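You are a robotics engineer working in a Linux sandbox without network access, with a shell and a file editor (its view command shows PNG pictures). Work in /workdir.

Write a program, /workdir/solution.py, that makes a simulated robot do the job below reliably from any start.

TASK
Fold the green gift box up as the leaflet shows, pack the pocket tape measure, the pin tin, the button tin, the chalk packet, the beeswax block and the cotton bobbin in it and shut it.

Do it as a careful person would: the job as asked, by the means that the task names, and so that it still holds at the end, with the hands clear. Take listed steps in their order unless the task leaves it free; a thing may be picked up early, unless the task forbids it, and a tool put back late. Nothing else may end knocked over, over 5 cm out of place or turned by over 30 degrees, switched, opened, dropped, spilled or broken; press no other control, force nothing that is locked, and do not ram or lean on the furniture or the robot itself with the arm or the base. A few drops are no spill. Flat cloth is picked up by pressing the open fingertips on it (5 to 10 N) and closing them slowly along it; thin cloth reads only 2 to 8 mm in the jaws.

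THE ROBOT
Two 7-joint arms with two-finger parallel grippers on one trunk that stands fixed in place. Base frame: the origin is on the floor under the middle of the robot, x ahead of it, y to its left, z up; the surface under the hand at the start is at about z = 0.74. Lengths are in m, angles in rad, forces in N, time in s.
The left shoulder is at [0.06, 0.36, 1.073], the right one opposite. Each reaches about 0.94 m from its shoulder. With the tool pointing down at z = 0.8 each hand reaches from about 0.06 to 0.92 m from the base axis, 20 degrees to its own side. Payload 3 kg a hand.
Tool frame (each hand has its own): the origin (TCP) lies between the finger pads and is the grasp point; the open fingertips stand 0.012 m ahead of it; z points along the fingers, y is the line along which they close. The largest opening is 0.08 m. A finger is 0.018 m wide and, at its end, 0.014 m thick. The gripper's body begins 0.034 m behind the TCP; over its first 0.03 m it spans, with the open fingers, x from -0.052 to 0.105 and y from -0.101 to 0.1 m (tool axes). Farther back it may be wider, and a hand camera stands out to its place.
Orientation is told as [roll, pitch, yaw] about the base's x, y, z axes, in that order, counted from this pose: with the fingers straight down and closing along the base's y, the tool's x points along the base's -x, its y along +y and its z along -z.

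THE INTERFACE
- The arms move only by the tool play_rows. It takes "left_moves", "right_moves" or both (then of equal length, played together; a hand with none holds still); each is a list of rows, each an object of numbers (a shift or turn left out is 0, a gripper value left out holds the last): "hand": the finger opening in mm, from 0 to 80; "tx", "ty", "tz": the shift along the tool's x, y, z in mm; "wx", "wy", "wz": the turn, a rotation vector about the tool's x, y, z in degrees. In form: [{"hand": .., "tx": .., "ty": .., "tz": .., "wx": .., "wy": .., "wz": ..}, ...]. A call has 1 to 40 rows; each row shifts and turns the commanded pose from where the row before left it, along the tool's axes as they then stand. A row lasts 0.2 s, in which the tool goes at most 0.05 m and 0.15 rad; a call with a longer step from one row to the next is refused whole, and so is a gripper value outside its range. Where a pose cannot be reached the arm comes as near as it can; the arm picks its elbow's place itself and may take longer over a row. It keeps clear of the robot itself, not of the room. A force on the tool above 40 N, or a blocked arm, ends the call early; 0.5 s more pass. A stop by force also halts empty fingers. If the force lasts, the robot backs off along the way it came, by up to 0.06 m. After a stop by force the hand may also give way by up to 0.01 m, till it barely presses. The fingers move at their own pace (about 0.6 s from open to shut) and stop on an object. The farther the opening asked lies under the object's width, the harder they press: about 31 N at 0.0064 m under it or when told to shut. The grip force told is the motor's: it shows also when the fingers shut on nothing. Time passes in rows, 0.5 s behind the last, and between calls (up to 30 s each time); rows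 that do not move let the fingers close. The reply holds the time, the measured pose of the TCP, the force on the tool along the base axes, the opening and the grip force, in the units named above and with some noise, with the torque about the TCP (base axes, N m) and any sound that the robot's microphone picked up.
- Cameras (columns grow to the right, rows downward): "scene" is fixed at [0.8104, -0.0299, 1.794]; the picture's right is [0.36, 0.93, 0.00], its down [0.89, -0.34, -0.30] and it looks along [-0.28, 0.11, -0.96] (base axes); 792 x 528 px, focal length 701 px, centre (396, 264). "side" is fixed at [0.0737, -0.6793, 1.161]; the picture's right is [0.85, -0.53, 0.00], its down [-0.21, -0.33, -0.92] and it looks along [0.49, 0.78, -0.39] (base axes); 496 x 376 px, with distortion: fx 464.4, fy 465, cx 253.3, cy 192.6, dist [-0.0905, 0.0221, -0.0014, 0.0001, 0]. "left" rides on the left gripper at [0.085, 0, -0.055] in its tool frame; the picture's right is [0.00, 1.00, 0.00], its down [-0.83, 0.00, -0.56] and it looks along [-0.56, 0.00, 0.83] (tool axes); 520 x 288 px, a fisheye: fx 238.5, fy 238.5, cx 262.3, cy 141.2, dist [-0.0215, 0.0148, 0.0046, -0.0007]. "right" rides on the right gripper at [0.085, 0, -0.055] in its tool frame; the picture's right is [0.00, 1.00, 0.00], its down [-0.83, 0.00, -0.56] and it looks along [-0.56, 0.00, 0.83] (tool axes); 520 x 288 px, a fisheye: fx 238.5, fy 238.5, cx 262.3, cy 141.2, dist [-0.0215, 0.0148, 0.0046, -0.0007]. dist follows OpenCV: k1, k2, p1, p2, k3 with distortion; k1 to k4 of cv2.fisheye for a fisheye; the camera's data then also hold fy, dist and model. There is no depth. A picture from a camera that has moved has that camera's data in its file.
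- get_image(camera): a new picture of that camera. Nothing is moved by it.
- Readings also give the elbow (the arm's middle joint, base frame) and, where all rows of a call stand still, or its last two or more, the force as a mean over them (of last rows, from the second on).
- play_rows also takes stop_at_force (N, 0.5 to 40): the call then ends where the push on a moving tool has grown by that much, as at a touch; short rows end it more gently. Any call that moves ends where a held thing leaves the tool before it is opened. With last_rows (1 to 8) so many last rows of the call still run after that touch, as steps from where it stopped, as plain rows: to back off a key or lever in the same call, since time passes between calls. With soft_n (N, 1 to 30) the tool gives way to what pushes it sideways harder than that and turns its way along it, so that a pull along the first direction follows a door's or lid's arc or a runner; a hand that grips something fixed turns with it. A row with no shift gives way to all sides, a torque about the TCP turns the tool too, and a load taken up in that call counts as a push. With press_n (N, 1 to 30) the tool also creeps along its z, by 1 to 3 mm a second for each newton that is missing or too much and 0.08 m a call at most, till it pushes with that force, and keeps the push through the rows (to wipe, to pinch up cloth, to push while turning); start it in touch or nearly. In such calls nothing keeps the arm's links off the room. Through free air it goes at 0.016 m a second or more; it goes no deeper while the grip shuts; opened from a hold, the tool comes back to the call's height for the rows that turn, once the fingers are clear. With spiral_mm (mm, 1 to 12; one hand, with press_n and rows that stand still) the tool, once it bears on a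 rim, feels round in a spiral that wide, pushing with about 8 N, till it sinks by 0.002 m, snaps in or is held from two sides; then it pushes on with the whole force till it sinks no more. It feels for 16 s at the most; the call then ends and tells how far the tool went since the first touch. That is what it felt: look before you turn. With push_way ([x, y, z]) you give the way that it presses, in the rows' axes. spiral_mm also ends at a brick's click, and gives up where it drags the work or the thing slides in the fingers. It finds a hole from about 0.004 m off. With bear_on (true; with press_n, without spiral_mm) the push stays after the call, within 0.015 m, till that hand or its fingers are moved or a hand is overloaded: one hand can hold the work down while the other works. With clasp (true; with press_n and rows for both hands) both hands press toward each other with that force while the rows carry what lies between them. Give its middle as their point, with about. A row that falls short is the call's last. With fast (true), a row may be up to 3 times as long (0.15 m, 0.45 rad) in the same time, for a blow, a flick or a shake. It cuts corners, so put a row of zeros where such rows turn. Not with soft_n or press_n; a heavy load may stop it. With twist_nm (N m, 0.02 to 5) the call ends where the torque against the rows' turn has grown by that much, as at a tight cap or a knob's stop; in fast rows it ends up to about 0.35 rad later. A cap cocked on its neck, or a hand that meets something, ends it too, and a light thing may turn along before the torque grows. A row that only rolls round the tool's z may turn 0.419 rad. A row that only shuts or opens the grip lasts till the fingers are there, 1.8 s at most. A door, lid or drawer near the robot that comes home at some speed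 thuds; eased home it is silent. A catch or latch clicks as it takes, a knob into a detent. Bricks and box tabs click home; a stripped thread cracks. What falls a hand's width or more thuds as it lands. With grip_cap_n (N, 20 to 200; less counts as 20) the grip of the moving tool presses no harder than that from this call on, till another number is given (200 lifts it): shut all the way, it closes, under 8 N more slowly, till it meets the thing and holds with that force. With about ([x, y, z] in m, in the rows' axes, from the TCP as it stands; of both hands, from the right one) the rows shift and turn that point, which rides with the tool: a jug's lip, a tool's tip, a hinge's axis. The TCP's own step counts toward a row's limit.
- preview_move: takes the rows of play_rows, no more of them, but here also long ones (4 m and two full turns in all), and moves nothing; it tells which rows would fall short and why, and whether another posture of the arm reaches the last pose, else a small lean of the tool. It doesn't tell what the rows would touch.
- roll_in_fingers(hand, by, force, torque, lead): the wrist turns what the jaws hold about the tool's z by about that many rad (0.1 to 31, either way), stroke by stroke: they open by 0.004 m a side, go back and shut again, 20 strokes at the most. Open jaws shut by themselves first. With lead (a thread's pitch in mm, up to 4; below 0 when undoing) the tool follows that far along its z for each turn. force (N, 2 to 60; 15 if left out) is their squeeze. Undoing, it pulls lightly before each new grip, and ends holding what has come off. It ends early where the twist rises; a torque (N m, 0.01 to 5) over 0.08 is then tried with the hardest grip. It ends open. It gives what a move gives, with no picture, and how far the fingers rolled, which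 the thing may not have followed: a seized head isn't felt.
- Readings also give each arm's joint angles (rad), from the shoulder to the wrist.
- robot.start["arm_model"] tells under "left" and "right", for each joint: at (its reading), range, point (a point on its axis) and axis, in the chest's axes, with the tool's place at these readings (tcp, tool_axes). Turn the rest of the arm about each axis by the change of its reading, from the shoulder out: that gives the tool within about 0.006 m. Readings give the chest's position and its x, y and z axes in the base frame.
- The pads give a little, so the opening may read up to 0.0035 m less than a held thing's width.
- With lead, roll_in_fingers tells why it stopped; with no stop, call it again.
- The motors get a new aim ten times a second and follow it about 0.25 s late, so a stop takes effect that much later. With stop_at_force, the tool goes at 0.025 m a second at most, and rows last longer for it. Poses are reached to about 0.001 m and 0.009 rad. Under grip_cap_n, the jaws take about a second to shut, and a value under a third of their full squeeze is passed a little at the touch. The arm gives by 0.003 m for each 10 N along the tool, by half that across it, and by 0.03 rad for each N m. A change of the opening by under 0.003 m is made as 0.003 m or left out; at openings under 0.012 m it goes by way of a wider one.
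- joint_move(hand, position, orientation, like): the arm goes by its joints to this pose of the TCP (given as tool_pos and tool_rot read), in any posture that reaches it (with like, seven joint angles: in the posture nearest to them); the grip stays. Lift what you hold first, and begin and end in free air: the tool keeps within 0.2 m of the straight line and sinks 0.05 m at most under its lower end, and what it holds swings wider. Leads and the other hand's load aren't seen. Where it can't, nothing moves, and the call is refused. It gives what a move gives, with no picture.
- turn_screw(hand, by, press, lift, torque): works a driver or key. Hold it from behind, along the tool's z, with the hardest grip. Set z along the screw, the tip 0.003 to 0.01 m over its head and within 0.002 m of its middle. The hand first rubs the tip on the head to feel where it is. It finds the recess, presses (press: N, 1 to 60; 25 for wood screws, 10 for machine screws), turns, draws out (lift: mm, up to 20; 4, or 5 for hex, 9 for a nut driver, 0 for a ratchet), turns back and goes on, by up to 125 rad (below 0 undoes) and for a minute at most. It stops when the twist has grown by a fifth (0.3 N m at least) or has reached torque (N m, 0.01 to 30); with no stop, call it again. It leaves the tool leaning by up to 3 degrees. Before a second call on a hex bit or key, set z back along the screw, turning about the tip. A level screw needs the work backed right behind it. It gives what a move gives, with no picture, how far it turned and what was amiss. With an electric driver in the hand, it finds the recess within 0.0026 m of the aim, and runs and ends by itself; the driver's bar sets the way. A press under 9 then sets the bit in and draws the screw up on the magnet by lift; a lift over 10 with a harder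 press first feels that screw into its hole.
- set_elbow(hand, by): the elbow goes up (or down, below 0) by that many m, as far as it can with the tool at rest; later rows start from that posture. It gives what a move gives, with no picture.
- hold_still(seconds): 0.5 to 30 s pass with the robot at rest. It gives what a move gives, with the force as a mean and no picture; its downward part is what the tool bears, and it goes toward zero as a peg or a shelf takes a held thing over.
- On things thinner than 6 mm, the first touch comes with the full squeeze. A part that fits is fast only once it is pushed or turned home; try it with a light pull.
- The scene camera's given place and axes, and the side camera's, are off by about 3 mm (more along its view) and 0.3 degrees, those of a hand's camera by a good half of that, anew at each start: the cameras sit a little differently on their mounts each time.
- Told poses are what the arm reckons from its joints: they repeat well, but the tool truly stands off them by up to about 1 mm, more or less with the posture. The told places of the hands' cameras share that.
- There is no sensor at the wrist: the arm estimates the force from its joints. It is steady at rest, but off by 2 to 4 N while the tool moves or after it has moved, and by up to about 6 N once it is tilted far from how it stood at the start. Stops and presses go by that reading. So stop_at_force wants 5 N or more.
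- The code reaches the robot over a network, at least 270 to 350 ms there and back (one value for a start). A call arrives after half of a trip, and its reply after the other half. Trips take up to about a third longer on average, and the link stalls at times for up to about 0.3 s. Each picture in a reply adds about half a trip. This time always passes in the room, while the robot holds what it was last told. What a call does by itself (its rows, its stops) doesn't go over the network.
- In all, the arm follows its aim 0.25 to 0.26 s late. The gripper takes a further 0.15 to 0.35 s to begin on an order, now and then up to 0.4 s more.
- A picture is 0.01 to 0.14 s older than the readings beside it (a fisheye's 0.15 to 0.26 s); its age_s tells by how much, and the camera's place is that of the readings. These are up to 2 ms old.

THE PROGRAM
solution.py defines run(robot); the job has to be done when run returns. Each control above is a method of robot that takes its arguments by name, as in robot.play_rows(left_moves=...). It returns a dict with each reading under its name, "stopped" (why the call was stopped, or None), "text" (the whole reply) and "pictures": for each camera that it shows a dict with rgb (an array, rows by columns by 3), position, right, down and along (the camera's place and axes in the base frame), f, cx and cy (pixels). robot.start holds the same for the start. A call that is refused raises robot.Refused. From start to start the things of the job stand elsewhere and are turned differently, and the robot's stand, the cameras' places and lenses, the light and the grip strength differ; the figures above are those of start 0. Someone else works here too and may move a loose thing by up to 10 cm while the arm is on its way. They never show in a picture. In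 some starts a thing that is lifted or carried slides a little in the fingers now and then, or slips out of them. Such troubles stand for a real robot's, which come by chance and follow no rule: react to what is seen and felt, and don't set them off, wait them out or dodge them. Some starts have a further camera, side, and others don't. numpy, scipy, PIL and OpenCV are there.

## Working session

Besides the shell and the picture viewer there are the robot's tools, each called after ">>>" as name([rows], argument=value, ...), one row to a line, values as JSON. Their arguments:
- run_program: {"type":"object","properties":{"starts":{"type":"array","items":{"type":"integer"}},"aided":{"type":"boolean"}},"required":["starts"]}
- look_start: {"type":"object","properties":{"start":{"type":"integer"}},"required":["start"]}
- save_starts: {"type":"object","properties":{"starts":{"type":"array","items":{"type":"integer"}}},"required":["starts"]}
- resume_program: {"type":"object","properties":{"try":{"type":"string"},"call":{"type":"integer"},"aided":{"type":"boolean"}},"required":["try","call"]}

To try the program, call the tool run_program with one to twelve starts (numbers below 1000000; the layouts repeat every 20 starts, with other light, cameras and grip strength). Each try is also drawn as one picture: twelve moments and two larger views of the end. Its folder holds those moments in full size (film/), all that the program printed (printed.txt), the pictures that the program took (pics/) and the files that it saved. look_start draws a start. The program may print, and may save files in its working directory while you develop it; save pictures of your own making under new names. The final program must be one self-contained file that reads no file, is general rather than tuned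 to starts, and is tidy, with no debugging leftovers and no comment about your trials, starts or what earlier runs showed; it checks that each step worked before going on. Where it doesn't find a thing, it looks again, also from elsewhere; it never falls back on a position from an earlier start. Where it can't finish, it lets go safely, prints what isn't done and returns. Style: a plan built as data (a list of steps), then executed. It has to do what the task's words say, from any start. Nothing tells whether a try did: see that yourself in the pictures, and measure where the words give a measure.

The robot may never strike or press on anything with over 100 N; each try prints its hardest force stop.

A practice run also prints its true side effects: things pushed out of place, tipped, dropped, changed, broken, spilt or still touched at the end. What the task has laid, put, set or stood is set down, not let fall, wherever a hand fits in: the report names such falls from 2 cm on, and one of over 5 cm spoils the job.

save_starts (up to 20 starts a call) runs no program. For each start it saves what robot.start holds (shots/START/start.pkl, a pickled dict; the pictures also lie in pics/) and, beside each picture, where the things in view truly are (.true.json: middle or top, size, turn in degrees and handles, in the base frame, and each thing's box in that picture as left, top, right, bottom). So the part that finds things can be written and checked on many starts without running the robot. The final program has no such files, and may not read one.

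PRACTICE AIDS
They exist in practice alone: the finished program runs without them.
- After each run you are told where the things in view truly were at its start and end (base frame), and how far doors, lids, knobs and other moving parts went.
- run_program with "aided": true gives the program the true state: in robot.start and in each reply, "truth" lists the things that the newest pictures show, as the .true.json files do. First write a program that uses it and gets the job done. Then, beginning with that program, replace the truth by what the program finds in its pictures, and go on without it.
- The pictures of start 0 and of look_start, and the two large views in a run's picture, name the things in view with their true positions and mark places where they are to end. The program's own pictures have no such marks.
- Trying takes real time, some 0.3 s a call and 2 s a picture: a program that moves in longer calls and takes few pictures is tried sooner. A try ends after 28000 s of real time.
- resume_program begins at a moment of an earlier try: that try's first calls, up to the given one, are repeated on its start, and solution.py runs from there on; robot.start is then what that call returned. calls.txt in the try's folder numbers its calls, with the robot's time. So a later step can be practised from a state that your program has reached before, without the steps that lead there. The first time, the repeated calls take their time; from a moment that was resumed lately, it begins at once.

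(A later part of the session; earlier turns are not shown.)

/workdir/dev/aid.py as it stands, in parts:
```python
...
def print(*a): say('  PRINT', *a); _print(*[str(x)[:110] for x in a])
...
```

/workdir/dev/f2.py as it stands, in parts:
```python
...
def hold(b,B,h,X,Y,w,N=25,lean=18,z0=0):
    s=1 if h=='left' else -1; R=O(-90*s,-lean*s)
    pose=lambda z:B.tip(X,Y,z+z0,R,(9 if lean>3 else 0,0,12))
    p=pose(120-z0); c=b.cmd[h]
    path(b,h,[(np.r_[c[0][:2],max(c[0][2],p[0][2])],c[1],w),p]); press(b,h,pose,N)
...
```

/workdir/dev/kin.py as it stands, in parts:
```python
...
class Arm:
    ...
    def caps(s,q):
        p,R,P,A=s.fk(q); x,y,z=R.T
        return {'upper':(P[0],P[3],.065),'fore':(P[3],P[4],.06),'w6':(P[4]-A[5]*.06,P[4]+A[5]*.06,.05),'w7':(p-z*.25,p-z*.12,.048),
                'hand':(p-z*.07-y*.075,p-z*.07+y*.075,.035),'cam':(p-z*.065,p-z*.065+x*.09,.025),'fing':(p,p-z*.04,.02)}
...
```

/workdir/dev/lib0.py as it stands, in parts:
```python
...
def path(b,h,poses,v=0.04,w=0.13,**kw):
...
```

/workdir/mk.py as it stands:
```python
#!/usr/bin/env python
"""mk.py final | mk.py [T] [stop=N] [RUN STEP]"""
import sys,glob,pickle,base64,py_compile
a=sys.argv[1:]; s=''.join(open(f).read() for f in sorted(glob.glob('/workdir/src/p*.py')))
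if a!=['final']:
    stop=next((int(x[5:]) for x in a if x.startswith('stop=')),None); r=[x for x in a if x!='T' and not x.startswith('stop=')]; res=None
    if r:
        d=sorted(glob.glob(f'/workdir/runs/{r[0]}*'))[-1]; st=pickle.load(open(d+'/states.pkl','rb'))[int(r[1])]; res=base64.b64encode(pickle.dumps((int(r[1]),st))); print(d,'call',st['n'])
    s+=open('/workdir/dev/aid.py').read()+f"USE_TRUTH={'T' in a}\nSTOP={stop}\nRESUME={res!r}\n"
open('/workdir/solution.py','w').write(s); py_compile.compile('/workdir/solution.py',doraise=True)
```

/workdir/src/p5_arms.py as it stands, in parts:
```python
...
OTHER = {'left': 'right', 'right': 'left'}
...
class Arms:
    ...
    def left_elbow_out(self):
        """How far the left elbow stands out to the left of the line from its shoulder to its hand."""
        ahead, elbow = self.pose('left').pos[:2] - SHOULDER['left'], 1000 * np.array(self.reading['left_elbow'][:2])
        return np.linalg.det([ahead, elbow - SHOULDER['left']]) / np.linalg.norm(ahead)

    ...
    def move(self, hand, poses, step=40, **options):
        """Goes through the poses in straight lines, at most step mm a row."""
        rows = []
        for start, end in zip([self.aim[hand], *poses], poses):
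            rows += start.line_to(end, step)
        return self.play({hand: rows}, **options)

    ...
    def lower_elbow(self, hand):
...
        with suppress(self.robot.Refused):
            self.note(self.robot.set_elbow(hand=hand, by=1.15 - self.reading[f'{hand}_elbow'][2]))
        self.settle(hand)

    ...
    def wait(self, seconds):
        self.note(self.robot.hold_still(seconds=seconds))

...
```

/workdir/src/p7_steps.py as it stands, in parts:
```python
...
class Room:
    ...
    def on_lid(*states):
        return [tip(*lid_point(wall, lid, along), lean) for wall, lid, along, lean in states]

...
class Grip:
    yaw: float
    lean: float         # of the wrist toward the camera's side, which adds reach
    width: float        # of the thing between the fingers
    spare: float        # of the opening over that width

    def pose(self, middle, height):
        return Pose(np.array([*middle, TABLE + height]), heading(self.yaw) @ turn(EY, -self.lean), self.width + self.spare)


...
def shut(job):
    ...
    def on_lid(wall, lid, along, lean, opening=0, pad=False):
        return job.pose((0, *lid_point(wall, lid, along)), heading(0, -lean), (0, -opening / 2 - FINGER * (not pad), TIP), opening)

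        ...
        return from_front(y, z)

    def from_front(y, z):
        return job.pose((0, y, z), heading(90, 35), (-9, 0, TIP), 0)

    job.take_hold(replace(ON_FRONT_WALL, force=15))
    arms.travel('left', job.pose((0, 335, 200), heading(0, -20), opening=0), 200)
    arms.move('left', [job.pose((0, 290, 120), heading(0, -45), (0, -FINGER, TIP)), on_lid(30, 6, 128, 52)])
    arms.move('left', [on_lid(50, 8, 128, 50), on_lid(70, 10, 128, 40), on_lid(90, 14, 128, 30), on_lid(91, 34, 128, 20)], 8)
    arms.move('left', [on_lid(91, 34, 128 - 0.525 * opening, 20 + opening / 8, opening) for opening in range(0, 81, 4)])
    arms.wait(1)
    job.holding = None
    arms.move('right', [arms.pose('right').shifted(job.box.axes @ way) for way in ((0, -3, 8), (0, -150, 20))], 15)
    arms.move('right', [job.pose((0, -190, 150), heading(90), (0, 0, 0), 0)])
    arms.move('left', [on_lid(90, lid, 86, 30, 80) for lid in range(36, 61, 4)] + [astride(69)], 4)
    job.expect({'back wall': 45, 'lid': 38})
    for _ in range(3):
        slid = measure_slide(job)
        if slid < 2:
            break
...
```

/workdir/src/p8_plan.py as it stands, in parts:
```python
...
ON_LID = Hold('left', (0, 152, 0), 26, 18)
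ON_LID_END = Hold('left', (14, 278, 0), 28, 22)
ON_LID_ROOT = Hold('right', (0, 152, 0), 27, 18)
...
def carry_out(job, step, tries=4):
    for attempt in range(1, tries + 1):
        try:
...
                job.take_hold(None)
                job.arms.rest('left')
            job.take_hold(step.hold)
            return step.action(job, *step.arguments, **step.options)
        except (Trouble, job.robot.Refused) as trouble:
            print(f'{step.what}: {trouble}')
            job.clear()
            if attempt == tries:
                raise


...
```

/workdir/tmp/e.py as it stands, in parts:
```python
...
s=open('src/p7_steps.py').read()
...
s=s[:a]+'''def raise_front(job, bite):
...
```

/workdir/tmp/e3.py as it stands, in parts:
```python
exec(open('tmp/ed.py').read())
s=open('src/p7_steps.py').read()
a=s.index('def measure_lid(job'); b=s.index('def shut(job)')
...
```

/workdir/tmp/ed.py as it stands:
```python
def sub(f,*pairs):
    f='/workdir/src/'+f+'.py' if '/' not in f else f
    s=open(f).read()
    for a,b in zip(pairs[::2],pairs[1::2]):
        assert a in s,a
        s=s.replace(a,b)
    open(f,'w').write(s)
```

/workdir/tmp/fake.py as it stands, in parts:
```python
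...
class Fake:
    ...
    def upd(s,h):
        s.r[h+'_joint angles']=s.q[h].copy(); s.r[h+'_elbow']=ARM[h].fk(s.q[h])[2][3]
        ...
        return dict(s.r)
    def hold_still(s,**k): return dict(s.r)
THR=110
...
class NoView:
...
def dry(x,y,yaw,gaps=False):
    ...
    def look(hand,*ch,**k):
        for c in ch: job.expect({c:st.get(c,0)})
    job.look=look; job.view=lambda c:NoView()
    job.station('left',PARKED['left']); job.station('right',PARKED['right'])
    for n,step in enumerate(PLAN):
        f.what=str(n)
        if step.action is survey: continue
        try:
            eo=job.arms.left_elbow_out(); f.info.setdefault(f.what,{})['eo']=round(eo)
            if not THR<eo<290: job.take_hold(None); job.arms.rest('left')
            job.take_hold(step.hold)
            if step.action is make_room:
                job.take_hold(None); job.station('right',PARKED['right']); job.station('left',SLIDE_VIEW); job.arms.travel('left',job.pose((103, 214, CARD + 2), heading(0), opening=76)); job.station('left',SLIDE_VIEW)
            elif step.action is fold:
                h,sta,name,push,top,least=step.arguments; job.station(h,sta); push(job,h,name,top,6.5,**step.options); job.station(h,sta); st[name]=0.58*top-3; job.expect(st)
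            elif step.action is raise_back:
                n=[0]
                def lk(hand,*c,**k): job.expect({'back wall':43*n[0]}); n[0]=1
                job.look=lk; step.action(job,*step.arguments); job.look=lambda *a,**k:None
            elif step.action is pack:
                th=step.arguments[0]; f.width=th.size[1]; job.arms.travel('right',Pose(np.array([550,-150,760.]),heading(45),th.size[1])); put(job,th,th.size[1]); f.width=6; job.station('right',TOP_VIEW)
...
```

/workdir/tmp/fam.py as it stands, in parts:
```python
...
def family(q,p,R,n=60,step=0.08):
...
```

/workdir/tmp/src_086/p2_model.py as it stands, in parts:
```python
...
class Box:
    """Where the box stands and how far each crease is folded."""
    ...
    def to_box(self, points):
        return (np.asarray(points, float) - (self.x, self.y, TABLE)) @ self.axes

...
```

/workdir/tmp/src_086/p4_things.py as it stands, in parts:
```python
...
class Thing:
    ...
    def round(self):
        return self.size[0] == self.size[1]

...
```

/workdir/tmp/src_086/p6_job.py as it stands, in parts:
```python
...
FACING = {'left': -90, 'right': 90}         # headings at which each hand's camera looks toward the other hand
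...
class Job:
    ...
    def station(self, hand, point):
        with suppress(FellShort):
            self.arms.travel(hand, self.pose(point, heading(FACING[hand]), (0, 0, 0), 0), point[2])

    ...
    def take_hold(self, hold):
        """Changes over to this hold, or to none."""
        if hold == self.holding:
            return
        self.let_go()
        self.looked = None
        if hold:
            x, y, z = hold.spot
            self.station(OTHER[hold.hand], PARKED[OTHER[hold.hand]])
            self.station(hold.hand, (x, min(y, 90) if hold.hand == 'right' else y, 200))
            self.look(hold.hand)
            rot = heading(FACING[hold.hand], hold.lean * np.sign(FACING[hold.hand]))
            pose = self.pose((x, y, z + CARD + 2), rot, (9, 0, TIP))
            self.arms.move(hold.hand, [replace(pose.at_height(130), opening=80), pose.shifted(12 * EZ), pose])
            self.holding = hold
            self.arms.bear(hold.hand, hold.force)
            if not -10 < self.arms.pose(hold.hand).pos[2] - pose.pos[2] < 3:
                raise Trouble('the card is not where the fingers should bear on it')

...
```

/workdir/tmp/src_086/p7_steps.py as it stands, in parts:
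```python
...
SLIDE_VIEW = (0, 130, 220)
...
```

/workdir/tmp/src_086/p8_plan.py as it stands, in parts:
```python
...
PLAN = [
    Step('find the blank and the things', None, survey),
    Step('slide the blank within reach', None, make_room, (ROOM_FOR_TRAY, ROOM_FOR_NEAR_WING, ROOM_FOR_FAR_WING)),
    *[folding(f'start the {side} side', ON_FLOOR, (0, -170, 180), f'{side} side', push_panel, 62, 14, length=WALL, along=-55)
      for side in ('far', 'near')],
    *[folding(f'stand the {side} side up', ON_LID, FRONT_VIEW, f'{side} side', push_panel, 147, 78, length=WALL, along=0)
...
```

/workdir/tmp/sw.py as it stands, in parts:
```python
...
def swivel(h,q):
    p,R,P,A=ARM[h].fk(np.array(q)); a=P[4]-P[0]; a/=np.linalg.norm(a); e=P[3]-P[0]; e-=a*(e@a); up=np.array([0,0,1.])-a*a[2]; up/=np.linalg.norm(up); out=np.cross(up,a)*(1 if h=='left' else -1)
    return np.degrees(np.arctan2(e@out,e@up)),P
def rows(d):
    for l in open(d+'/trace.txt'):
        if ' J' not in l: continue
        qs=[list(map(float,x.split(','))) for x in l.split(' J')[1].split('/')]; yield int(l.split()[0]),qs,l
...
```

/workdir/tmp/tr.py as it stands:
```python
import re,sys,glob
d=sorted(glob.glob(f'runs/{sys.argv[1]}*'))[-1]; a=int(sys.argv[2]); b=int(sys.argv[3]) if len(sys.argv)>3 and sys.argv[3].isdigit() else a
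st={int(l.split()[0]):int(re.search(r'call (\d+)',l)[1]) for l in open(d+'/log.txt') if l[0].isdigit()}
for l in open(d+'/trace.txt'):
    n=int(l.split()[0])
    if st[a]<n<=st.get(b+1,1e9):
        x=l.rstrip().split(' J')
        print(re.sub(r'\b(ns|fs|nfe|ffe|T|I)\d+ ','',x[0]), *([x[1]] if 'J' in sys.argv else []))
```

```bash
cd /workdir && cat > tmp/g2.py <<'EOF'
import sys,re,glob,numpy as np
sys.path.insert(0,'tmp'); sys.path.insert(0,'dev'); import sw,kin
hit=[];free=[]
for d in sorted(glob.glob(f'runs/{sys.argv[1]}_*')):
    stops={int(l.split()[1]) for l in open(d+'/log.txt') if '!' in l[:4] and 'stopped in' in l and ('right hand' in l[:50] or 'blocked' in l)}
    for n,qs,l in sw.rows(d):
        g=kin.gap(sw.ARM['left'].caps(np.array(qs[0])),sw.ARM['right'].caps(np.array(qs[1])))
        if g[0]<0.035: (hit if n in stops or n-1 in stops or n+1 in stops else free).append((round(g[0]*1000),g[1],g[2],d[-3:],n))
print('HIT',sorted(hit)[:40]); print('FREE',sorted(free)[:40])
EOF
python tmp/g2.py '08[45]'
```

```text
HIT [(-6, 'fore', 'w7', '207', 226), (-4, 'fore', 'w7', '207', 211), (-2, 'fore', 'w7', '207', 210), (-2, 'fore', 'w7', '207', 227), (-2, 'fore', 'w7', '207', 242), (1, 'fore', 'w7', '207', 243), (8, 'w6', 'w6', '236', 253), (10, 'w6', 'w6', '236', 252), (10, 'w6', 'w6', '236', 258), (10, 'w6', 'w7', '205', 182), (11, 'w6', 'w6', '236', 254), (11, 'w6', 'w6', '236', 257), (13, 'w6', 'w6', '236', 251), (14, 'w6', 'w6', '236', 235), (15, 'w6', 'w6', '236', 259), (16, 'w6', 'w6', '236', 233), (16, 'w6', 'w6', '236', 234), (17, 'w6', 'w6', '236', 236), (17, 'w6', 'w7', '205', 181), (17, 'w6', 'w7', '205', 183), (19, 'w6', 'w6', '222', 176), (22, 'w6', 'w6', '222', 179), (24, 'w6', 'w6', '222', 177), (24, 'w6', 'w6', '222', 178), (27, 'fore', 'w7', '207',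 209), (27, 'w6', 'w6', '202', 218), (27, 'w6', 'w6', '202', 224), (28, 'w6', 'w6', '202', 219), (28, 'w6', 'w6', '202', 220), (28, 'w6', 'w6', '202', 221), (28, 'w6', 'w6', '202', 222), (28, 'w6', 'w6', '202', 223), (31, 'w6', 'w6', '226', 233), (33, 'w6', 'w6', '226', 212), (35, 'w6', 'w6', '231', 162), (35, 'w6', 'w6', '231', 163)]
FREE [(-24, 'fore', 'w7', '206', 307), (-23, 'fore', 'w7', '203', 211), (-21, 'fore', 'w7', '203', 210), (-20, 'fore', 'w7', '206', 306), (11, 'hand', 'w6', '237', 491), (11, 'w6', 'w6', '236', 255), (11, 'w6', 'w6', '236', 256), (12, 'w6', 'w6', '236', 228), (12, 'w6', 'w6', '236', 229), (12, 'w6', 'w6', '236', 230), (13, 'w6', 'w7', '230', 137), (13, 'w6', 'w7', '230', 138), (14, 'w6', 'w6', '236', 231), (14, 'w6', 'w6', '236', 232), (15, 'w6', 'w7', '216', 200), (17, 'hand', 'w6', '224', 338), (17, 'w6', 'w7', '205', 184), (17, 'w6', 'w7', '237', 133), (17, 'w6', 'w7', '237', 134), (18, 'w6', 'w7', '203', 172), (18, 'w6', 'w7', '203', 173), (18, 'w6', 'w7', '205', 185), (18, 'w6', 'w7', '216', 175), (18, 'w6', 'w7', '216', 176), (18, 'w6', 'w7', '216', 186), (19, 'fore', 'w7', '210', 70), (19, 'fore', 'w7', '210', 71), (19, 'w6', 'w6', '222', 175), (19, 'w6', 'w7', '217', 133), (19, 'w6', 'w7', '217', 134), (20, 'w6', 'w7', '205', 206), (20, 'w6', 'w7', '205', 207), (22, 'hand', 'fing', '226', 194), (22, 'w6', 'w6', '222', 181), (22, 'w6', 'w6', '222', 182), (22, 'w6', 'w6', '222', 183), (22, 'w6', 'w7', '201', 164), (22, 'w6', 'w7', '201', 165), (23, 'hand', 'fing', '209', 176), (23, 'w6', 'w7', '206', 226)]
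```

```bash
cd /workdir && python - <<'EOF'
exec(open('tmp/ed.py').read())
sub('p6_job',"""    lean: float


FACING""","""    lean: float
    low_elbow: bool = False


FACING""",
"""            self.look(hold.hand)
""","""            self.look(hold.hand)
            if hold.low_elbow:
                self.arms.lower_elbow(hold.hand)
""")
sub('p5_arms',"""With the elbow low the wrist stays bent, and the fingers don't dig in as they drag along the table.""","""With the elbow low the wrist stays bent, and its links point away from the other arm.""")
sub('p8_plan',"(14, 278, 0), 28, 22)","(14, 278, 0), 28, 22, low_elbow=True)",
"""            if job.box and not 110 < job.arms.left_elbow_out() < 290:
""","""            elbow_out = job.arms.left_elbow_out()
            if job.box and (elbow_out < 110 or elbow_out > 290 and step.hold != job.holding):
""")
sub('/workdir/tmp/fake.py',"if not THR<eo<290:","if eo<THR or eo>290 and step.hold!=job.holding:",
"    def hold_still","""    def set_elbow(s,hand,by):
        import fam
        p,R,P,A=ARM[hand].fk(s.q[hand]); F=[q for q in fam.family(s.q[hand],p,R) if sw.swivel(hand,q)[0]>0]
        s.q[hand]=min(F,key=lambda q:abs(ARM[hand].fk(q)[2][3][2]-P[3][2]-by)); s.upd(hand); return dict(s.r)
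    def hold_still""",
"job.station('left',SLIDE_VIEW); job.arms.travel","job.station('left',SLIDE_VIEW); job.arms.lower_elbow('left'); job.arms.travel")
EOF
(python tmp/fake.py 490 120 0 &  python tmp/fake.py 400 90 4; wait)
```

```text
[490.0, 120.0, 0.0]
{'10 gap': (15, 'body', 'black'), '12 gap': (16, 'black', 'body')}
:eoNone l0..1 r-2..1 | 1:eo4 l2..83 r1..1 JMl | 2:eo310 l20..94 r1..13 JMl | 3:eo192 r-1..13 | 4:eo192 l22..34 r2..16 | 5:eo177 r12..28 | 6:eo177 r6..14 | 7:eo177 r-4..15(q7 0.05) | 8:eo177 r4..12 | 9:eo177 l17..82 r1..4 | 10:eo308 l12..93(q1 0.06) r2..23 g32 JMl | 11:eo119 l25..89(q2 0.09) r-1..22 g32 | 12:eo319 r18..22 g28 | 13:eo319 l36..90(q2 0.10) r18..25 g45 JMl | 14:eo187 l-9..36 g44 | 15:eo-49 l-20..71 r11..27 JMl | 16:eo192 r7..27 | 17:eo192 r7..22 | 18:eo192 r8..22 | 19:eo192 r9..27 | 20:eo192 r10..27 | 21:eo192 r11..23 | 22:eo192 l-14..48(q1 0.00) r15..38 g59
[400.0, 90.0, 4.0]
{'10 gap': (15, 'body', 'black'), '12 gap': (16, 'black', 'body')}
:eoNone l-0..11 r-2..-1 | 1:eo57 l9..81 r-1..-1 JMl | 2:eo319 l17..96(q1 0.01) r-1..11 JMl | 3:eo146 r-12..21 | 4:eo146 l15..35(q1 0.05) r-10..18 | 5:eo142 r18..38 | 6:eo142 r11..25 | 7:eo142 r-24..11(q7 0.10) | 8:eo142 r-10..4 | 9:eo142 l16..81 r-2..7 | 10:eo318 l8..96(q1 0.02) r-9..4 g32 JMl | 11:eo204 l44..89 r-24..4 g32 | 12:eo319 r-9..-7 g28 | 13:eo319 l31..89 r-7..-1 g45 JMl | 14:eo199 l-16..47 g32 | 15:eo230 l28..71 r-5..-1 | 16:eo204 r-13..-1 | 17:eo204 r-13..-5 | 18:eo204 r-14..-6 | 19:eo204 r-14..-6 | 20:eo204 r-15..-6 | 21:eo204 r-19..-6 | 22:eo204 l11..48(q1 0.00) r-10..-1 g5
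```

```bash
cd /workdir && cat > tmp/f2.py <<'EOF'
exec(open('tmp/fake.py').read().split("if __name__")[0])
PLAN[:]=PLAN[-1:]
_p=Fake.play_rows
def pr(s,**kw):
    k=len(s.info.get(s.what,{}).get('g',[])); r=_p(s,**kw); g=s.info[s.what]['g'][k:]
    if g and min(g)<70: print(s.n,round(min(g)),kin.gap(ARM['left'].caps(s.q['left']),ARM['right'].caps(s.q['right'])),[(np.round(B.to_box(1000*np.array(r[h+'_tool_pos']))),s.q[h].round(1)) for h in OTHER])
    return r
Fake.play_rows=pr
for b in ((400,90,4),(440,150,8),(490,60,4)):
    B=Box(*b); print(b); dry(*b)
EOF
python tmp/f2.py | sed 's/array//g; s/np.float64//g'; python tmp/tr.py 085_start237 23 J | sed -n 1,14p
```

```text
(400, 90, 4)
9 9 ((0.00854243596283999), 'hand', 'w6') [(([  0.,  26., 164.]), ([ 1.8, -0.3, -1.3,  2.8, -0. ,  0.3,  0.6])), (([ -0., -77.,  70.]), ([ 0.3,  0.4,  0.5,  2.4,  1.4,  0.2, -2.2]))]
10 13 ((0.0961636384905399), 'hand', 'w6') [(([  0.,  85., 106.]), ([ 2. , -0.5, -1.8,  2.9, -0. ,  0. ,  0.2])), (([ -0., -77.,  70.]), ([ 0.3,  0.4,  0.5,  2.4,  1.4,  0.2, -2.2]))]
21 68 ((0.06975637130254975), 'hand', 'hand') [(([ 0., 61., 65.]), ([ 2.6, -0.4, -2.2,  2.8,  0.1, -0.1,  0.3])), (([  0., -82.,  69.]), ([ 0.4,  0.4,  0.5,  2.4,  1.6,  0.3, -2.4]))]
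(440, 150, 8)
9 50 ((0.049651693638474895), 'hand', 'w6') [(([  0.,  26., 164.]), ([ 1.6, -0.4, -1.3,  2.8, -0.1,  0.3,  0.5])), (([ -0., -77.,  70.]), ([ 0.2,  0.6,  0.7,  2.2,  0.6,  0.1, -1.6]))]
10 53 ((0.11204681814055316), 'hand', 'w7') [(([  0.,  85., 106.]), ([ 1.8, -0.6, -1.8,  2.9, -0.1,  0.1,  0.2])), (([ -0., -77.,  70.]), ([ 0.2,  0.6,  0.7,  2.2,  0.6,  0.1, -1.6]))]
21 68 ((0.06977981184622009), 'hand', 'hand') [(([ 0., 61., 65.]), ([ 2.4, -0.4, -2.2,  2.8, -0. ,  0. ,  0.3])), (([ -0., -82.,  69.]), ([ 0.1,  0.6,  0.7,  2.2,  0.9,  0.2, -2. ]))]
(490, 60, 4)
9 23 ((0.02347240315753142), 'hand', 'w6') [(([  0.,  26., 164.]), ([ 2.4, -0.3, -1.9,  2.5, -0. ,  0.3,  0.5])), (([ -0., -77.,  70.]), ([ 0.1,  0.5,  0.5,  2.3,  0.9,  0.3, -2. ]))]
10 27 ((0.10652695029841462), 'hand', 'w6') [(([  0.,  85., 106.]), ([ 2.3, -0.6, -2. ,  2.6, -0.1,  0.1,  0.3])), (([ -0., -77.,  70.]), ([ 0.1,  0.5,  0.5,  2.3,  0.9,  0.3, -2. ]))]
21 68 ((0.0697824210300593), 'hand', 'hand') [(([ 0., 61., 65.]), ([ 2.8, -0.5, -2.4,  2.5, -0.1,  0.1,  0.4])), (([  0., -82.,  69.]), ([ 0.1,  0.5,  0.5,  2.3,  1.1,  0.3, -2.2]))]
482 t1151 456,115 nbe86 F90 L[-1,420,200]F2,-0,-0w0e1 R[-2,-20,170]F1,-1,0w0e1 1.02,-0.64,-1.45,2.50,-0.83,0.93,-1.41/1.37,0.42,-0.53,2.01,0.29,0.78,-0.86
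483 t1153 456,115 F90 fl54 L[-0,420,200]F2,-0,-0w0e0 R[-1,-79,200]F2,1,-0w0e1 1.02,-0.64,-1.45,2.50,-0.83,0.93,-1.41/1.37,0.24,-0.58,2.17,0.18,0.78,-0.87
485 t1156 456,115 fbe86 F90 L[-2,421,200]F2,-1,-0w0e0 R[1,-77,69]F-1,-3,1w80e2 1.02,-0.64,-1.45,2.50,-0.83,0.93,-1.41/0.98,0.47,-0.17,2.21,1.50,0.40,-2.10
486 t1157 456,115 fbe86 F90 L[-2,421,200]F2,-1,-0w0e0 R[2,-78,68]F-3,-3,6w80e3 1.02,-0.64,-1.45,2.50,-0.83,0.93,-1.41/0.98,0.48,-0.17,2.21,1.50,0.40,-2.10
487 t1159 456,115 fbe86 F90 L[-2,421,200]F2,-1,-0w0e0 R[2,-77,67]F-4,-3,12w80e5 1.02,-0.64,-1.45,2.50,-0.83,0.93,-1.41/0.98,0.48,-0.17,2.21,1.50,0.40,-2.10
488 t1160 456,115 fbe86 F90 L[-2,421,200]F2,-1,-0w0e0 R[2,-77,67]F-5,-3,15w80e6 1.02,-0.64,-1.45,2.50,-0.83,0.93,-1.41/0.98,0.48,-0.17,2.21,1.50,0.40,-2.10
489 t1164 456,115 F90 fl54 L[1,339,212]F1,0,1w0e1 R[2,-77,67]F-5,-3,15w80e6 0.95,-0.47,-1.31,2.56,-0.17,0.84,-0.20/0.98,0.48,-0.17,2.21,1.50,0.40,-2.10
490 t1166 456,115 F90 L4 nw90 fl56 B40 L[-0,247,96]F0,0,3w0e1 R[2,-77,67]F-4,-3,15w80e6 1.51,-0.88,-1.96,2.54,-0.01,0.68,-0.45/0.98,0.48,-0.17,2.21,1.50,0.40,-2.10
491 t1173 457,115 F90 L33 nw90 fl54 B90 L[0,29,165]F0,1,2w0e3 R[2,-77,67]F-4,-2,15w80e6 1.92,-0.27,-1.52,2.65,0.18,0.38,0.18/0.98,0.48,-0.16,2.21,1.50,0.40,-2.10
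492 t1176 457,115 nbe90 F90 B90 L33 nw90 fw91 fl54 L[0,29,165]F0,1,2w0e4 R[2,-226,88]F-1,-1,0w80e1 1.92,-0.27,-1.52,2.65,0.18,0.38,0.18/0.85,0.25,-0.29,2.51,1.46,0.49,-2.32
493 t1181 456,110 F90 L66 nw90 fw91 fl54 B91 L[1,-17,109]F2,-0,3w0e2 R[3,-226,88]F-1,-2,-0w80e1 2.60,-0.38,-2.13,2.59,0.07,0.20,0.31/0.85,0.25,-0.29,2.51,1.46,0.49,-2.32
494 t1186 455,106 nbe90 fbe90 B89 L66 nw90 fw91 L[1,65,78]F1,-1,3w80e1 R[2,-226,88]F-2,-2,0w80e1 2.51,-0.38,-2.24,2.65,-0.14,0.20,0.32/0.85,0.25,-0.29,2.51,1.46,0.49,-2.32
495 t1189 455,98 nbe90 fbe90 B90 L61 nw90 fw91 L[1,57,69]F1,0,2w80e2 R[3,-227,88]F-2,-2,-0w80e1 2.25,-0.65,-2.11,2.66,-0.14,0.10,0.14/0.85,0.25,-0.29,2.51,1.45,0.49,-2.32
496 t1192 455,98 nbe90 fbe90 F90 B90 L61 fl72 L[1,58,69]F1,1,2w80e2 R[1,-110,108]F-0,-3,2w42e1 2.25,-0.65,-2.11,2.66,-0.14,0.11,0.14/0.95,0.33,-0.22,2.33,1.54,0.47,-2.19
```

```bash
cd /workdir && python - <<'EOF'
exec(open('tmp/ed.py').read())
sub('p7_steps',"on_lid(90, 14, 128, 30), on_lid(91, 34, 128, 20)], 8)","on_lid(90, 14, 128, 30), on_lid(91, 25, 128, 30)], 8)",
"""[on_lid(91, 34, 128 - 0.525 * opening, 20 + opening / 8, opening) for opening in range(0, 81, 4)])
    arms.wait(1)
""","""[on_lid(91, 25, 128 - 0.525 * opening, 30, opening) for opening in range(0, 81, 4)])
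    arms.move('left', [on_lid(91, lid, 86, 30, 80) for lid in (29, 34)], 4)
    arms.wait(1)
""")
sub('/workdir/tmp/f2.py',"PLAN[:]=PLAN[-1:]","PLAN[:]=[PLAN[k] for k in (10,11,12,13,14,15,22)]","min(g)<70: print(s.n,","min(g)<45: print(s.what,s.n,","((400,90,4),(440,150,8),(490,60,4))","((400,90,4),(490,60,4),(540,135,12))")
EOF
python tmp/f2.py | sed 's/array//g; s/np.float64//g; s/  */ /g'
```

```text
(400, 90, 4)
0 9 34 ((0.033533763158835814), 'hand', 'hand') [(([107., 61., 42.]), ([ 0.4, 0.4, 0. , 2.5, -0.2, 0.2, 0.7])), (([ -0., -77., 70.]), ([ 0.3, 0.4, 0.5, 2.4, 1.4, 0.2, -2.2]))]
0 10 41 ((0.12494762211200094), 'hand', 'hand') [(([122., 123., 99.]), ([-0. , 0.8, 0.2, 1.6, 0.1, 1.9, 0.3])), (([ -0., -77., 70.]), ([ 0.3, 0.4, 0.5, 2.4, 1.4, 0.2, -2.2]))]
2 25 29 ((0.029315559211237838), 'hand', 'hand') [(([ 14., 274., 19.]), ([ 1.1, -1.6, -2. , 2.7, -1.7, 1.1, -0.9])), (([-149., 202., 17.]), ([ 0.3, 1.7, 1.5, 1.6, -1.7, 1.5, 0.3]))]
2 26 28 ((0.02839195132452796), 'hand', 'hand') [(([ 14., 274., 19.]), ([ 1.1, -1.6, -2. , 2.7, -1.7, 1.1, -0.9])), (([-136., 202., 13.]), ([ 0.3, 1.7, 1.5, 1.6, -1.7, 1.5, 0.3]))]
2 27 28 ((0.031090593668691907), 'hand', 'hand') [(([ 14., 274., 19.]), ([ 1.1, -1.6, -2. , 2.7, -1.7, 1.1, -0.9])), (([-77., 202., 37.]), ([ 0.3, 1.7, 1.5, 1.5, -1.7, 1.5, 0.2]))]
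2 28 29 ((0.029094281196873392), 'hand', 'hand') [(([ 14., 274., 19.]), ([ 1.1, -1.6, -2. , 2.7, -1.7, 1.1, -0.9])), (([-70., 202., 26.]), ([ 0.3, 1.7, 1.5, 1.5, -1.7, 1.5, 0.1]))]
2 29 30 ((0.05842533842336879), 'w7', 'hand') [(([ 14., 274., 19.]), ([ 1.1, -1.6, -2. , 2.7, -1.7, 1.1, -0.9])), (([-124., 202., 108.]), ([ 0.3, 1.6, 1.6, 1.6, -1.6, 1.6, 0.3]))]
3 39 45 ((0.04478276315901859), 'hand', 'hand') [(([149., 250., 17.]), ([ 2.2, -0.7, -2.3, 2.3, -1.2, 0.6, -0.7])), (([ 0., 157., 19.]), ([-0. , 1.7, 1.4, 1.7, -1.7, 1.1, 0.1]))]
3 40 45 ((0.044821078569845046), 'hand', 'hand') [(([137., 250., 13.]), ([ 2.2, -0.7, -2.3, 2.4, -1.2, 0.6, -0.7])), (([ 0., 157., 19.]), ([-0. , 1.7, 1.4, 1.7, -1.7, 1.1, 0.1]))]
4 48 33 ((0.03301418398295436), 'w6', 'w7') [(([ 0., 335., 13.]), ([ 0.3, 0.4, -0.2, 2.8, 1.2, 0.1, -1.1])), (([ 0., 157., 19.]), ([-0. , 1.7, 1.4, 1.7, -1.7, 1.1, 0.1]))]
4 49 32 ((0.04403982819084214), 'hand', 'hand') [(([ 4., 321., 45.]), ([ 0.8, 0.3, -0.8, 2.7, 0.4, 0.6, -0.4])), (([ 0., 157., 19.]), ([-0. , 1.7, 1.4, 1.7, -1.7, 1.1, 0.1]))]
(490, 60, 4)
0 9 34 ((0.03353916834301922), 'hand', 'hand') [(([107., 61., 42.]), ([ 2.5, -1.1, -2. , 2. , -1.4, 1. , 1.3])), (([ -0., -77., 70.]), ([ 0.1, 0.5, 0.5, 2.3, 0.9, 0.3, -2. ]))]
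0 10 41 ((0.12445979657247969), 'hand', 'hand') [(([122., 123., 99.]), ([ 2.8, -1.6, -1.8, 0.9, -0.7, 2.3, 0.8])), (([ -0., -77., 70.]), ([ 0.1, 0.5, 0.5, 2.3, 0.9, 0.3, -2. ]))]
2 25 29 ((0.02930792668625605), 'hand', 'hand') [(([ 14., 274., 19.]), ([ 1.4, -1.7, -1.9, 2.5, -1.6, 1.1, -0.8])), (([-149., 202., 17.]), ([ 1.1, 0.8, 0.1, 1.7, -0.1, 0.6, -0.4]))]
2 26 28 ((0.028393296345426894), 'hand', 'hand') [(([ 14., 274., 19.]), ([ 1.4, -1.7, -1.9, 2.5, -1.6, 1.1, -0.8])), (([-136., 202., 13.]), ([ 1. , 0.8, 0.1, 1.7, -0.1, 0.6, -0.4]))]
2 27 28 ((0.031100312175748268), 'hand', 'hand') [(([ 14., 274., 19.]), ([ 1.4, -1.7, -1.9, 2.5, -1.6, 1.1, -0.8])), (([-77., 202., 37.]), ([ 1. , 0.9, 0.1, 1.5, -0.1, 0.7, -0.5]))]
2 28 29 ((0.02910225000545391), 'hand', 'hand') [(([ 14., 274., 19.]), ([ 1.4, -1.7, -1.9, 2.5, -1.6, 1.1, -0.8])), (([-70., 202., 26.]), ([ 1. , 0.9, 0.1, 1.5, -0.1, 0.7, -0.5]))]
2 29 30 ((0.058428747816715046), 'w7', 'hand') [(([ 14., 274., 19.]), ([ 1.4, -1.7, -1.9, 2.5, -1.6, 1.1, -0.8])), (([-124., 202., 108.]), ([ 1. , 0.7, 0.1, 1.7, -0.1, 0.8, -0.5]))]
3 39 45 ((0.04478491580615428), 'hand', 'hand') [(([149., 250., 17.]), ([ 2.4, -0.9, -2.3, 2. , -1. , 0.7, -0.8])), (([ 0., 157., 19.]), ([ 0.7, 0.9, 0.2, 1.7, 0.1, 0.4, -0.9]))]
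3 40 45 ((0.044821536355181615), 'hand', 'hand') [(([137., 250., 13.]), ([ 2.4, -0.9, -2.3, 2.1, -1.1, 0.7, -0.7])), (([ 0., 157., 19.]), ([ 0.7, 0.9, 0.2, 1.7, 0.1, 0.4, -0.9]))]
4 49 44 ((0.04403843540856997), 'hand', 'hand') [(([ 4., 321., 45.]), ([ 2.2, -0.5, -2.3, 2.4, -0.6, 0.8, 0.4])), (([ 0., 157., 19.]), ([ 0.7, 0.9, 0.2, 1.7, 0.1, 0.4, -0.9]))]
(540, 135, 12)
0 9 34 ((0.033539172602055745), 'hand', 'hand') [(([107., 61., 42.]), ([ 2.4, -1.1, -2.1, 2. , -1.3, 0.9, 1.2])), (([ 0., -77., 70.]), ([ 0.1, 0.7, 0.5, 1.9, 0.4, 0.4, -1.6]))]
0 10 41 ((0.1239914937893968), 'hand', 'hand') [(([122., 123., 99.]), ([ 2.8, -1.6, -1.8, 0.6, -0.8, 2.4, 0.7])), (([ 0., -77., 70.]), ([ 0.1, 0.7, 0.5, 1.9, 0.4, 0.4, -1.6]))]
```

```bash
cd /workdir && ./mk.py && cp -r src tmp/src_087
```

```text
(no output)
```

>>> run_program(starts=[240,241,245,246,248,249,252,253,254,256,257,259], aided=true)

```text
start 240: the program ran to its end; ended at 921 s after 372 calls; force stops 0; side effects: none; picture: runs/087_start240/film.png
truly, at the start (base frame, m): green gift box middle [0.57, 0.203, 0.741], turned -6.0 degrees; pocket tape measure middle [0.345, -0.193, 0.749], turned 38.0 degrees; green gift box inside top [0.57, 0.205, 0.743], turned -6.0 degrees; pin tin middle [0.495, -0.131, 0.748], turned -56.0 degrees; button tin middle [0.384, 0.005, 0.749], turned 121.0 degrees; chalk packet middle [0.639, -0.226, 0.748], turned -10.0 degrees; beeswax block middle [0.595, -0.056, 0.749], turned 3.0 degrees; cotton bobbin middle [0.477, -0.017, 0.749], turned 29.0 degrees; green gift box back wall middle [0.58, 0.31, 0.741], turned to -0.0 degrees (shut 90.0, open 0.0); green gift box right back ear middle [0.696, 0.298, 0.741], turned to 0.0 degrees (shut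 90.0, open 0.0); green gift box right side middle [0.686, 0.192, 0.741], turned to 0.0 degrees (shut 90.0, open 0.0); green gift box lid middle [0.59, 0.411, 0.741], turned to 0.0 degrees (shut 90.0, open 0.0); green gift box left back ear middle [0.464, 0.32, 0.741], turned to 0.0 degrees (shut 90.0, open 0.0); green gift box left side middle [0.454, 0.215, 0.741], turned to 0.0 degrees (shut 90.0, open 0.0); green gift box right lid wing middle [0.696, 0.404, 0.741], turned to 0.0 degrees (shut 90.0, open 0.0); green gift box front wall middle [0.56, 0.097, 0.741], turned to -0.0 degrees (shut 90.0, open 0.0)
truly, at the end (base frame, m): green gift box middle [0.453, 0.152, 0.741], turned 3.0 degrees; pocket tape measure middle [0.403, 0.111, 0.752], turned 31.0 degrees; green gift box inside top [0.453, 0.154, 0.743], turned 3.0 degrees; pin tin middle [0.393, 0.186, 0.751], turned -87.0 degrees; button tin middle [0.51, 0.122, 0.752], turned 123.0 degrees; chalk packet middle [0.507, 0.191, 0.751], turned 93.0 degrees; beeswax block middle [0.45, 0.19, 0.752], turned 93.0 degrees; cotton bobbin middle [0.457, 0.132, 0.752], turned -33.0 degrees; green gift box wall top middle [0.457, 0.074, 0.792], turned to 83.7 degrees (shut 90.0, open 0.0); green gift box front wall middle [0.457, 0.071, 0.767], turned to 89.5 degrees (shut 90.0, open 0.0); green gift box inner wall middle [0.457, 0.078, 0.768], turned to 95.5 degrees (shut 90.0, open 0.0); green gift box lid flap middle [0.456, 0.082, 0.766], turned to 85.4 degrees (shut 90.0, open 0.0); green gift box right front ear middle [0.519, 0.077, 0.767], turned to 89.6 degrees (shut 90.0, open 0.0); green gift box left front ear middle [0.395, 0.071, 0.767], turned to 89.6 degrees (shut 90.0, open 0.0); green gift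 box lid middle [0.452, 0.159, 0.789], turned to 94.4 degrees (shut 90.0, open 0.0); green gift box right lid wing middle [0.539, 0.161, 0.769], turned to 90.9 degrees (shut 90.0, open 0.0)
truly, parts that move: green gift box back wall turns from 90 (shut) to 0 (open) degrees: -0 at the start, -0.8 to 90.5 on the way, 87.6 at the end; green gift box right back ear turns from 90 (shut) to 0 (open) degrees: 0 at the start, -7.7 to 146.6 on the way, 89.6 at the end; green gift box right side turns from 90 (shut) to 0 (open) degrees: 0 at the start, 0 to 139.7 on the way, 89.6 at the end; green gift box lid turns from 90 (shut) to 0 (open) degrees: 0 at the start, 0 to 94.4 on the way, 94.4 at the end; green gift box left back ear turns from 90 (shut) to 0 (open) degrees: 0 at the start, -11.4 to 143.6 on the way, 89.6 at the end; green gift box left side turns from 90 (shut) to 0 (open) degrees: 0 at the start, 0 to 141.5 on the way, 89.6 at the end; green gift box right lid wing turns from 90 (shut) to 0 (open) degrees: 0 at the start, 0 to 156 on the way, 90.9 at the end; green gift box front wall turns from 90 (shut) to 0 (open) degrees: -0 at the start, -0 to 91.5 on the way, 89.5 at the end
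done

start 241: the program ran to its end; ended at 980 s after 397 calls; force stops 0; side effects: none; picture: runs/087_start241/film.png
truly, at the start (base frame, m): green gift box middle [0.545, 0.175, 0.741], turned 32.0 degrees; pocket tape measure middle [0.443, -0.095, 0.749], turned -76.0 degrees; green gift box inside top [0.544, 0.176, 0.743], turned 32.0 degrees; pin tin middle [0.417, -0.322, 0.748], turned 5.0 degrees; button tin middle [0.366, 0.009, 0.749], turned -155.0 degrees; chalk packet middle [0.59, -0.114, 0.748], turned -116.0 degrees; beeswax block middle [0.694, -0.125, 0.749], turned -108.0 degrees; cotton bobbin middle [0.486, -0.265, 0.749], turned 166.0 degrees; green gift box front wall middle [0.602, 0.085, 0.741], turned to -0.0 degrees (shut 90.0, open 0.0); green gift box wall top middle [0.617, 0.061, 0.741], turned to -0.0 degrees (shut 90.0, open 0.0); green gift box right side middle [0.643, 0.237, 0.741], turned to 0.0 degrees (shut 90.0, open 0.0); green gift box left side middle [0.446, 0.112, 0.741], turned to 0.0 degrees (shut 90.0, open 0.0); green gift box back wall middle [0.488, 0.265, 0.741], turned to -0.0 degrees (shut 90.0, open 0.0); green gift box inner wall middle [0.632, 0.037, 0.741], turned to -0.0 degrees (shut 90.0, open 0.0); green gift box right front ear middle [0.701, 0.146, 0.741], turned to -0.0 degrees (shut 90.0, open 0.0); green gift box left front ear middle [0.504, 0.021, 0.741], turned to -0.0 degrees (shut 90.0, open 0.0)
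truly, at the end (base frame, m): green gift box middle [0.507, 0.126, 0.741], turned 0.0 degrees; pocket tape measure middle [0.455, 0.098, 0.752], turned -80.0 degrees; green gift box inside top [0.507, 0.128, 0.743], turned 0.0 degrees; pin tin middle [0.449, 0.164, 0.751], turned 90.0 degrees; button tin middle [0.559, 0.095, 0.752], turned -153.0 degrees; chalk packet middle [0.562, 0.164, 0.751], turned -90.0 degrees; beeswax block middle [0.505, 0.168, 0.752], turned -90.0 degrees; cotton bobbin middle [0.506, 0.107, 0.752], turned 173.0 degrees; green gift box wall top middle [0.507, 0.048, 0.792], turned to 86.4 degrees (shut 90.0, open 0.0); green gift box front wall middle [0.507, 0.045, 0.767], turned to 89.4 degrees (shut 90.0, open 0.0); green gift box lid flap middle [0.507, 0.056, 0.769], turned to 86.6 degrees (shut 90.0, open 0.0); green gift box inner wall middle [0.507, 0.052, 0.767], turned to 92.8 degrees (shut 90.0, open 0.0); green gift box right front ear middle [0.569, 0.048, 0.767], turned to 89.6 degrees (shut 90.0, open 0.0); green gift box left front ear middle [0.444, 0.048, 0.767], turned to 89.6 degrees (shut 90.0, open 0.0); green gift box lid middle [0.507, 0.133, 0.791], turned to 93.1 degrees (shut 90.0, open 0.0); green gift box left lid wing middle [0.423, 0.131, 0.771], turned to 98.6 degrees (shut 90.0, open 0.0)
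truly, parts that move: green gift box front wall turns from 90 (shut) to 0 (open) degrees: -0 at the start, -0 to 91.6 on the way, 89.4 at the end; green gift box wall top turns from 90 (shut) to 0 (open) degrees: -0 at the start, -0 to 97.1 on the way, 86.4 at the end; green gift box right side turns from 90 (shut) to 0 (open) degrees: 0 at the start, 0 to 139.4 on the way, 89.3 at the end; green gift box left side turns from 90 (shut) to 0 (open) degrees: 0 at the start, 0 to 140.7 on the way, 89.3 at the end; green gift box back wall turns from 90 (shut) to 0 (open) degrees: -0 at the start, -0.8 to 90.5 on the way, 87.6 at the end; green gift box inner wall turns from 90 (shut) to 0 (open) degrees: -0 at the start, -0 to 103.8 on the way, 92.8 at the end; green gift box right front ear turns from 90 (shut) to 0 (open) degrees: -0 at the start, -6.8 to 139.3 on the way, 89.6 at the end; green gift box left front ear turns from 90 (shut) to 0 (open) degrees: -0 at the start, -9.5 to 139.5 on the way, 89.6 at the end
done

start 245: the program ran to its end; ended at 695 s after 288 calls; force stops 2, the hardest at 40 N; side effects: none; picture: runs/087_start245/film.png
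truly, at the start (base frame, m): green gift box middle [0.588, 0.19, 0.741], turned -24.0 degrees; pocket tape measure middle [0.598, -0.141, 0.749], turned -120.0 degrees; green gift box inside top [0.589, 0.192, 0.743], turned -24.0 degrees; pin tin middle [0.531, -0.336, 0.748], turned 17.0 degrees; button tin middle [0.805, -0.175, 0.749], turned -117.0 degrees; chalk packet middle [0.804, -0.089, 0.748], turned -71.0 degrees; beeswax block middle [0.726, 0.011, 0.749], turned -131.0 degrees; cotton bobbin middle [0.64, -0.227, 0.749], turned -21.0 degrees; green gift box back wall middle [0.632, 0.288, 0.741], turned to -0.0 degrees (shut 90.0, open 0.0); green gift box right side middle [0.694, 0.142, 0.741], turned to 0.0 degrees (shut 90.0, open 0.0); green gift box front wall middle [0.544, 0.093, 0.741], turned to -0.0 degrees (shut 90.0, open 0.0); green gift box left side middle [0.482, 0.238, 0.741], turned to 0.0 degrees (shut 90.0, open 0.0); green gift box wall top middle [0.532, 0.067, 0.741], turned to -0.0 degrees (shut 90.0, open 0.0); green gift box right back ear middle [0.738, 0.239, 0.741], turned to 0.0 degrees (shut 90.0, open 0.0); green gift box right front ear middle [0.65, 0.044, 0.741], turned to -0.0 degrees (shut 90.0, open 0.0); green gift box left back ear middle [0.526, 0.335, 0.741], turned to 0.0 degrees (shut 90.0, open 0.0)
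truly, at the end (base frame, m): green gift box middle [0.53, 0.05, 0.741], turned -5.0 degrees; pocket tape measure middle [0.598, -0.141, 0.749], turned -120.0 degrees; green gift box inside top [0.531, 0.052, 0.743], turned -5.0 degrees; pin tin middle [0.531, -0.336, 0.748], turned 17.0 degrees; button tin middle [0.805, -0.175, 0.749], turned -117.0 degrees; chalk packet middle [0.804, -0.089, 0.748], turned -71.0 degrees; beeswax block middle [0.726, 0.011, 0.749], turned -131.0 degrees; cotton bobbin middle [0.64, -0.227, 0.749], turned -21.0 degrees; green gift box wall top middle [0.524, -0.028, 0.792], turned to 86.1 degrees (shut 90.0, open 0.0); green gift box lid flap middle [0.556, 0.348, 0.756], turned to 46.5 degrees (shut 90.0, open 0.0); green gift box left front ear middle [0.461, -0.022, 0.767], turned to 89.6 degrees (shut 90.0, open 0.0); green gift box front wall middle [0.523, -0.031, 0.767], turned to 89.4 degrees (shut 90.0, open 0.0); green gift box inner wall middle [0.524, -0.024, 0.767], turned to 93.0 degrees (shut 90.0, open 0.0); green gift box right front ear middle [0.586, -0.033, 0.767], turned to 89.6 degrees (shut 90.0, open 0.0); green gift box left lid wing middle [0.462, 0.269, 0.761], turned to 91.0 degrees (shut 90.0, open 0.0); green gift box lid middle [0.548, 0.258, 0.742], turned to -1.6 degrees (shut 90.0, open 0.0)
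truly, parts that move: green gift box back wall turns from 90 (shut) to 0 (open) degrees: -0 at the start, -0.5 to 0.2 on the way, -0 at the end; green gift box right side turns from 90 (shut) to 0 (open) degrees: 0 at the start, 0 to 138.5 on the way, 89 at the end; green gift box front wall turns from 90 (shut) to 0 (open) degrees: -0 at the start, -0 to 90.5 on the way, 89.4 at the end; green gift box left side turns from 90 (shut) to 0 (open) degrees: 0 at the start, 0 to 141.2 on the way, 89 at the end; green gift box wall top turns from 90 (shut) to 0 (open) degrees: -0 at the start, -0 to 96.6 on the way, 86.1 at the end; green gift box right back ear turns from 90 (shut) to 0 (open) degrees: 0 at the start, -5.9 to 144.2 on the way, 83.1 at the end; green gift box right front ear turns from 90 (shut) to 0 (open) degrees: -0 at the start, -5.8 to 140.6 on the way, 89.6 at the end; green gift box left back ear turns from 90 (shut) to 0 (open) degrees: 0 at the start, -10.9 to 144.8 on the way, 83.2 at the end
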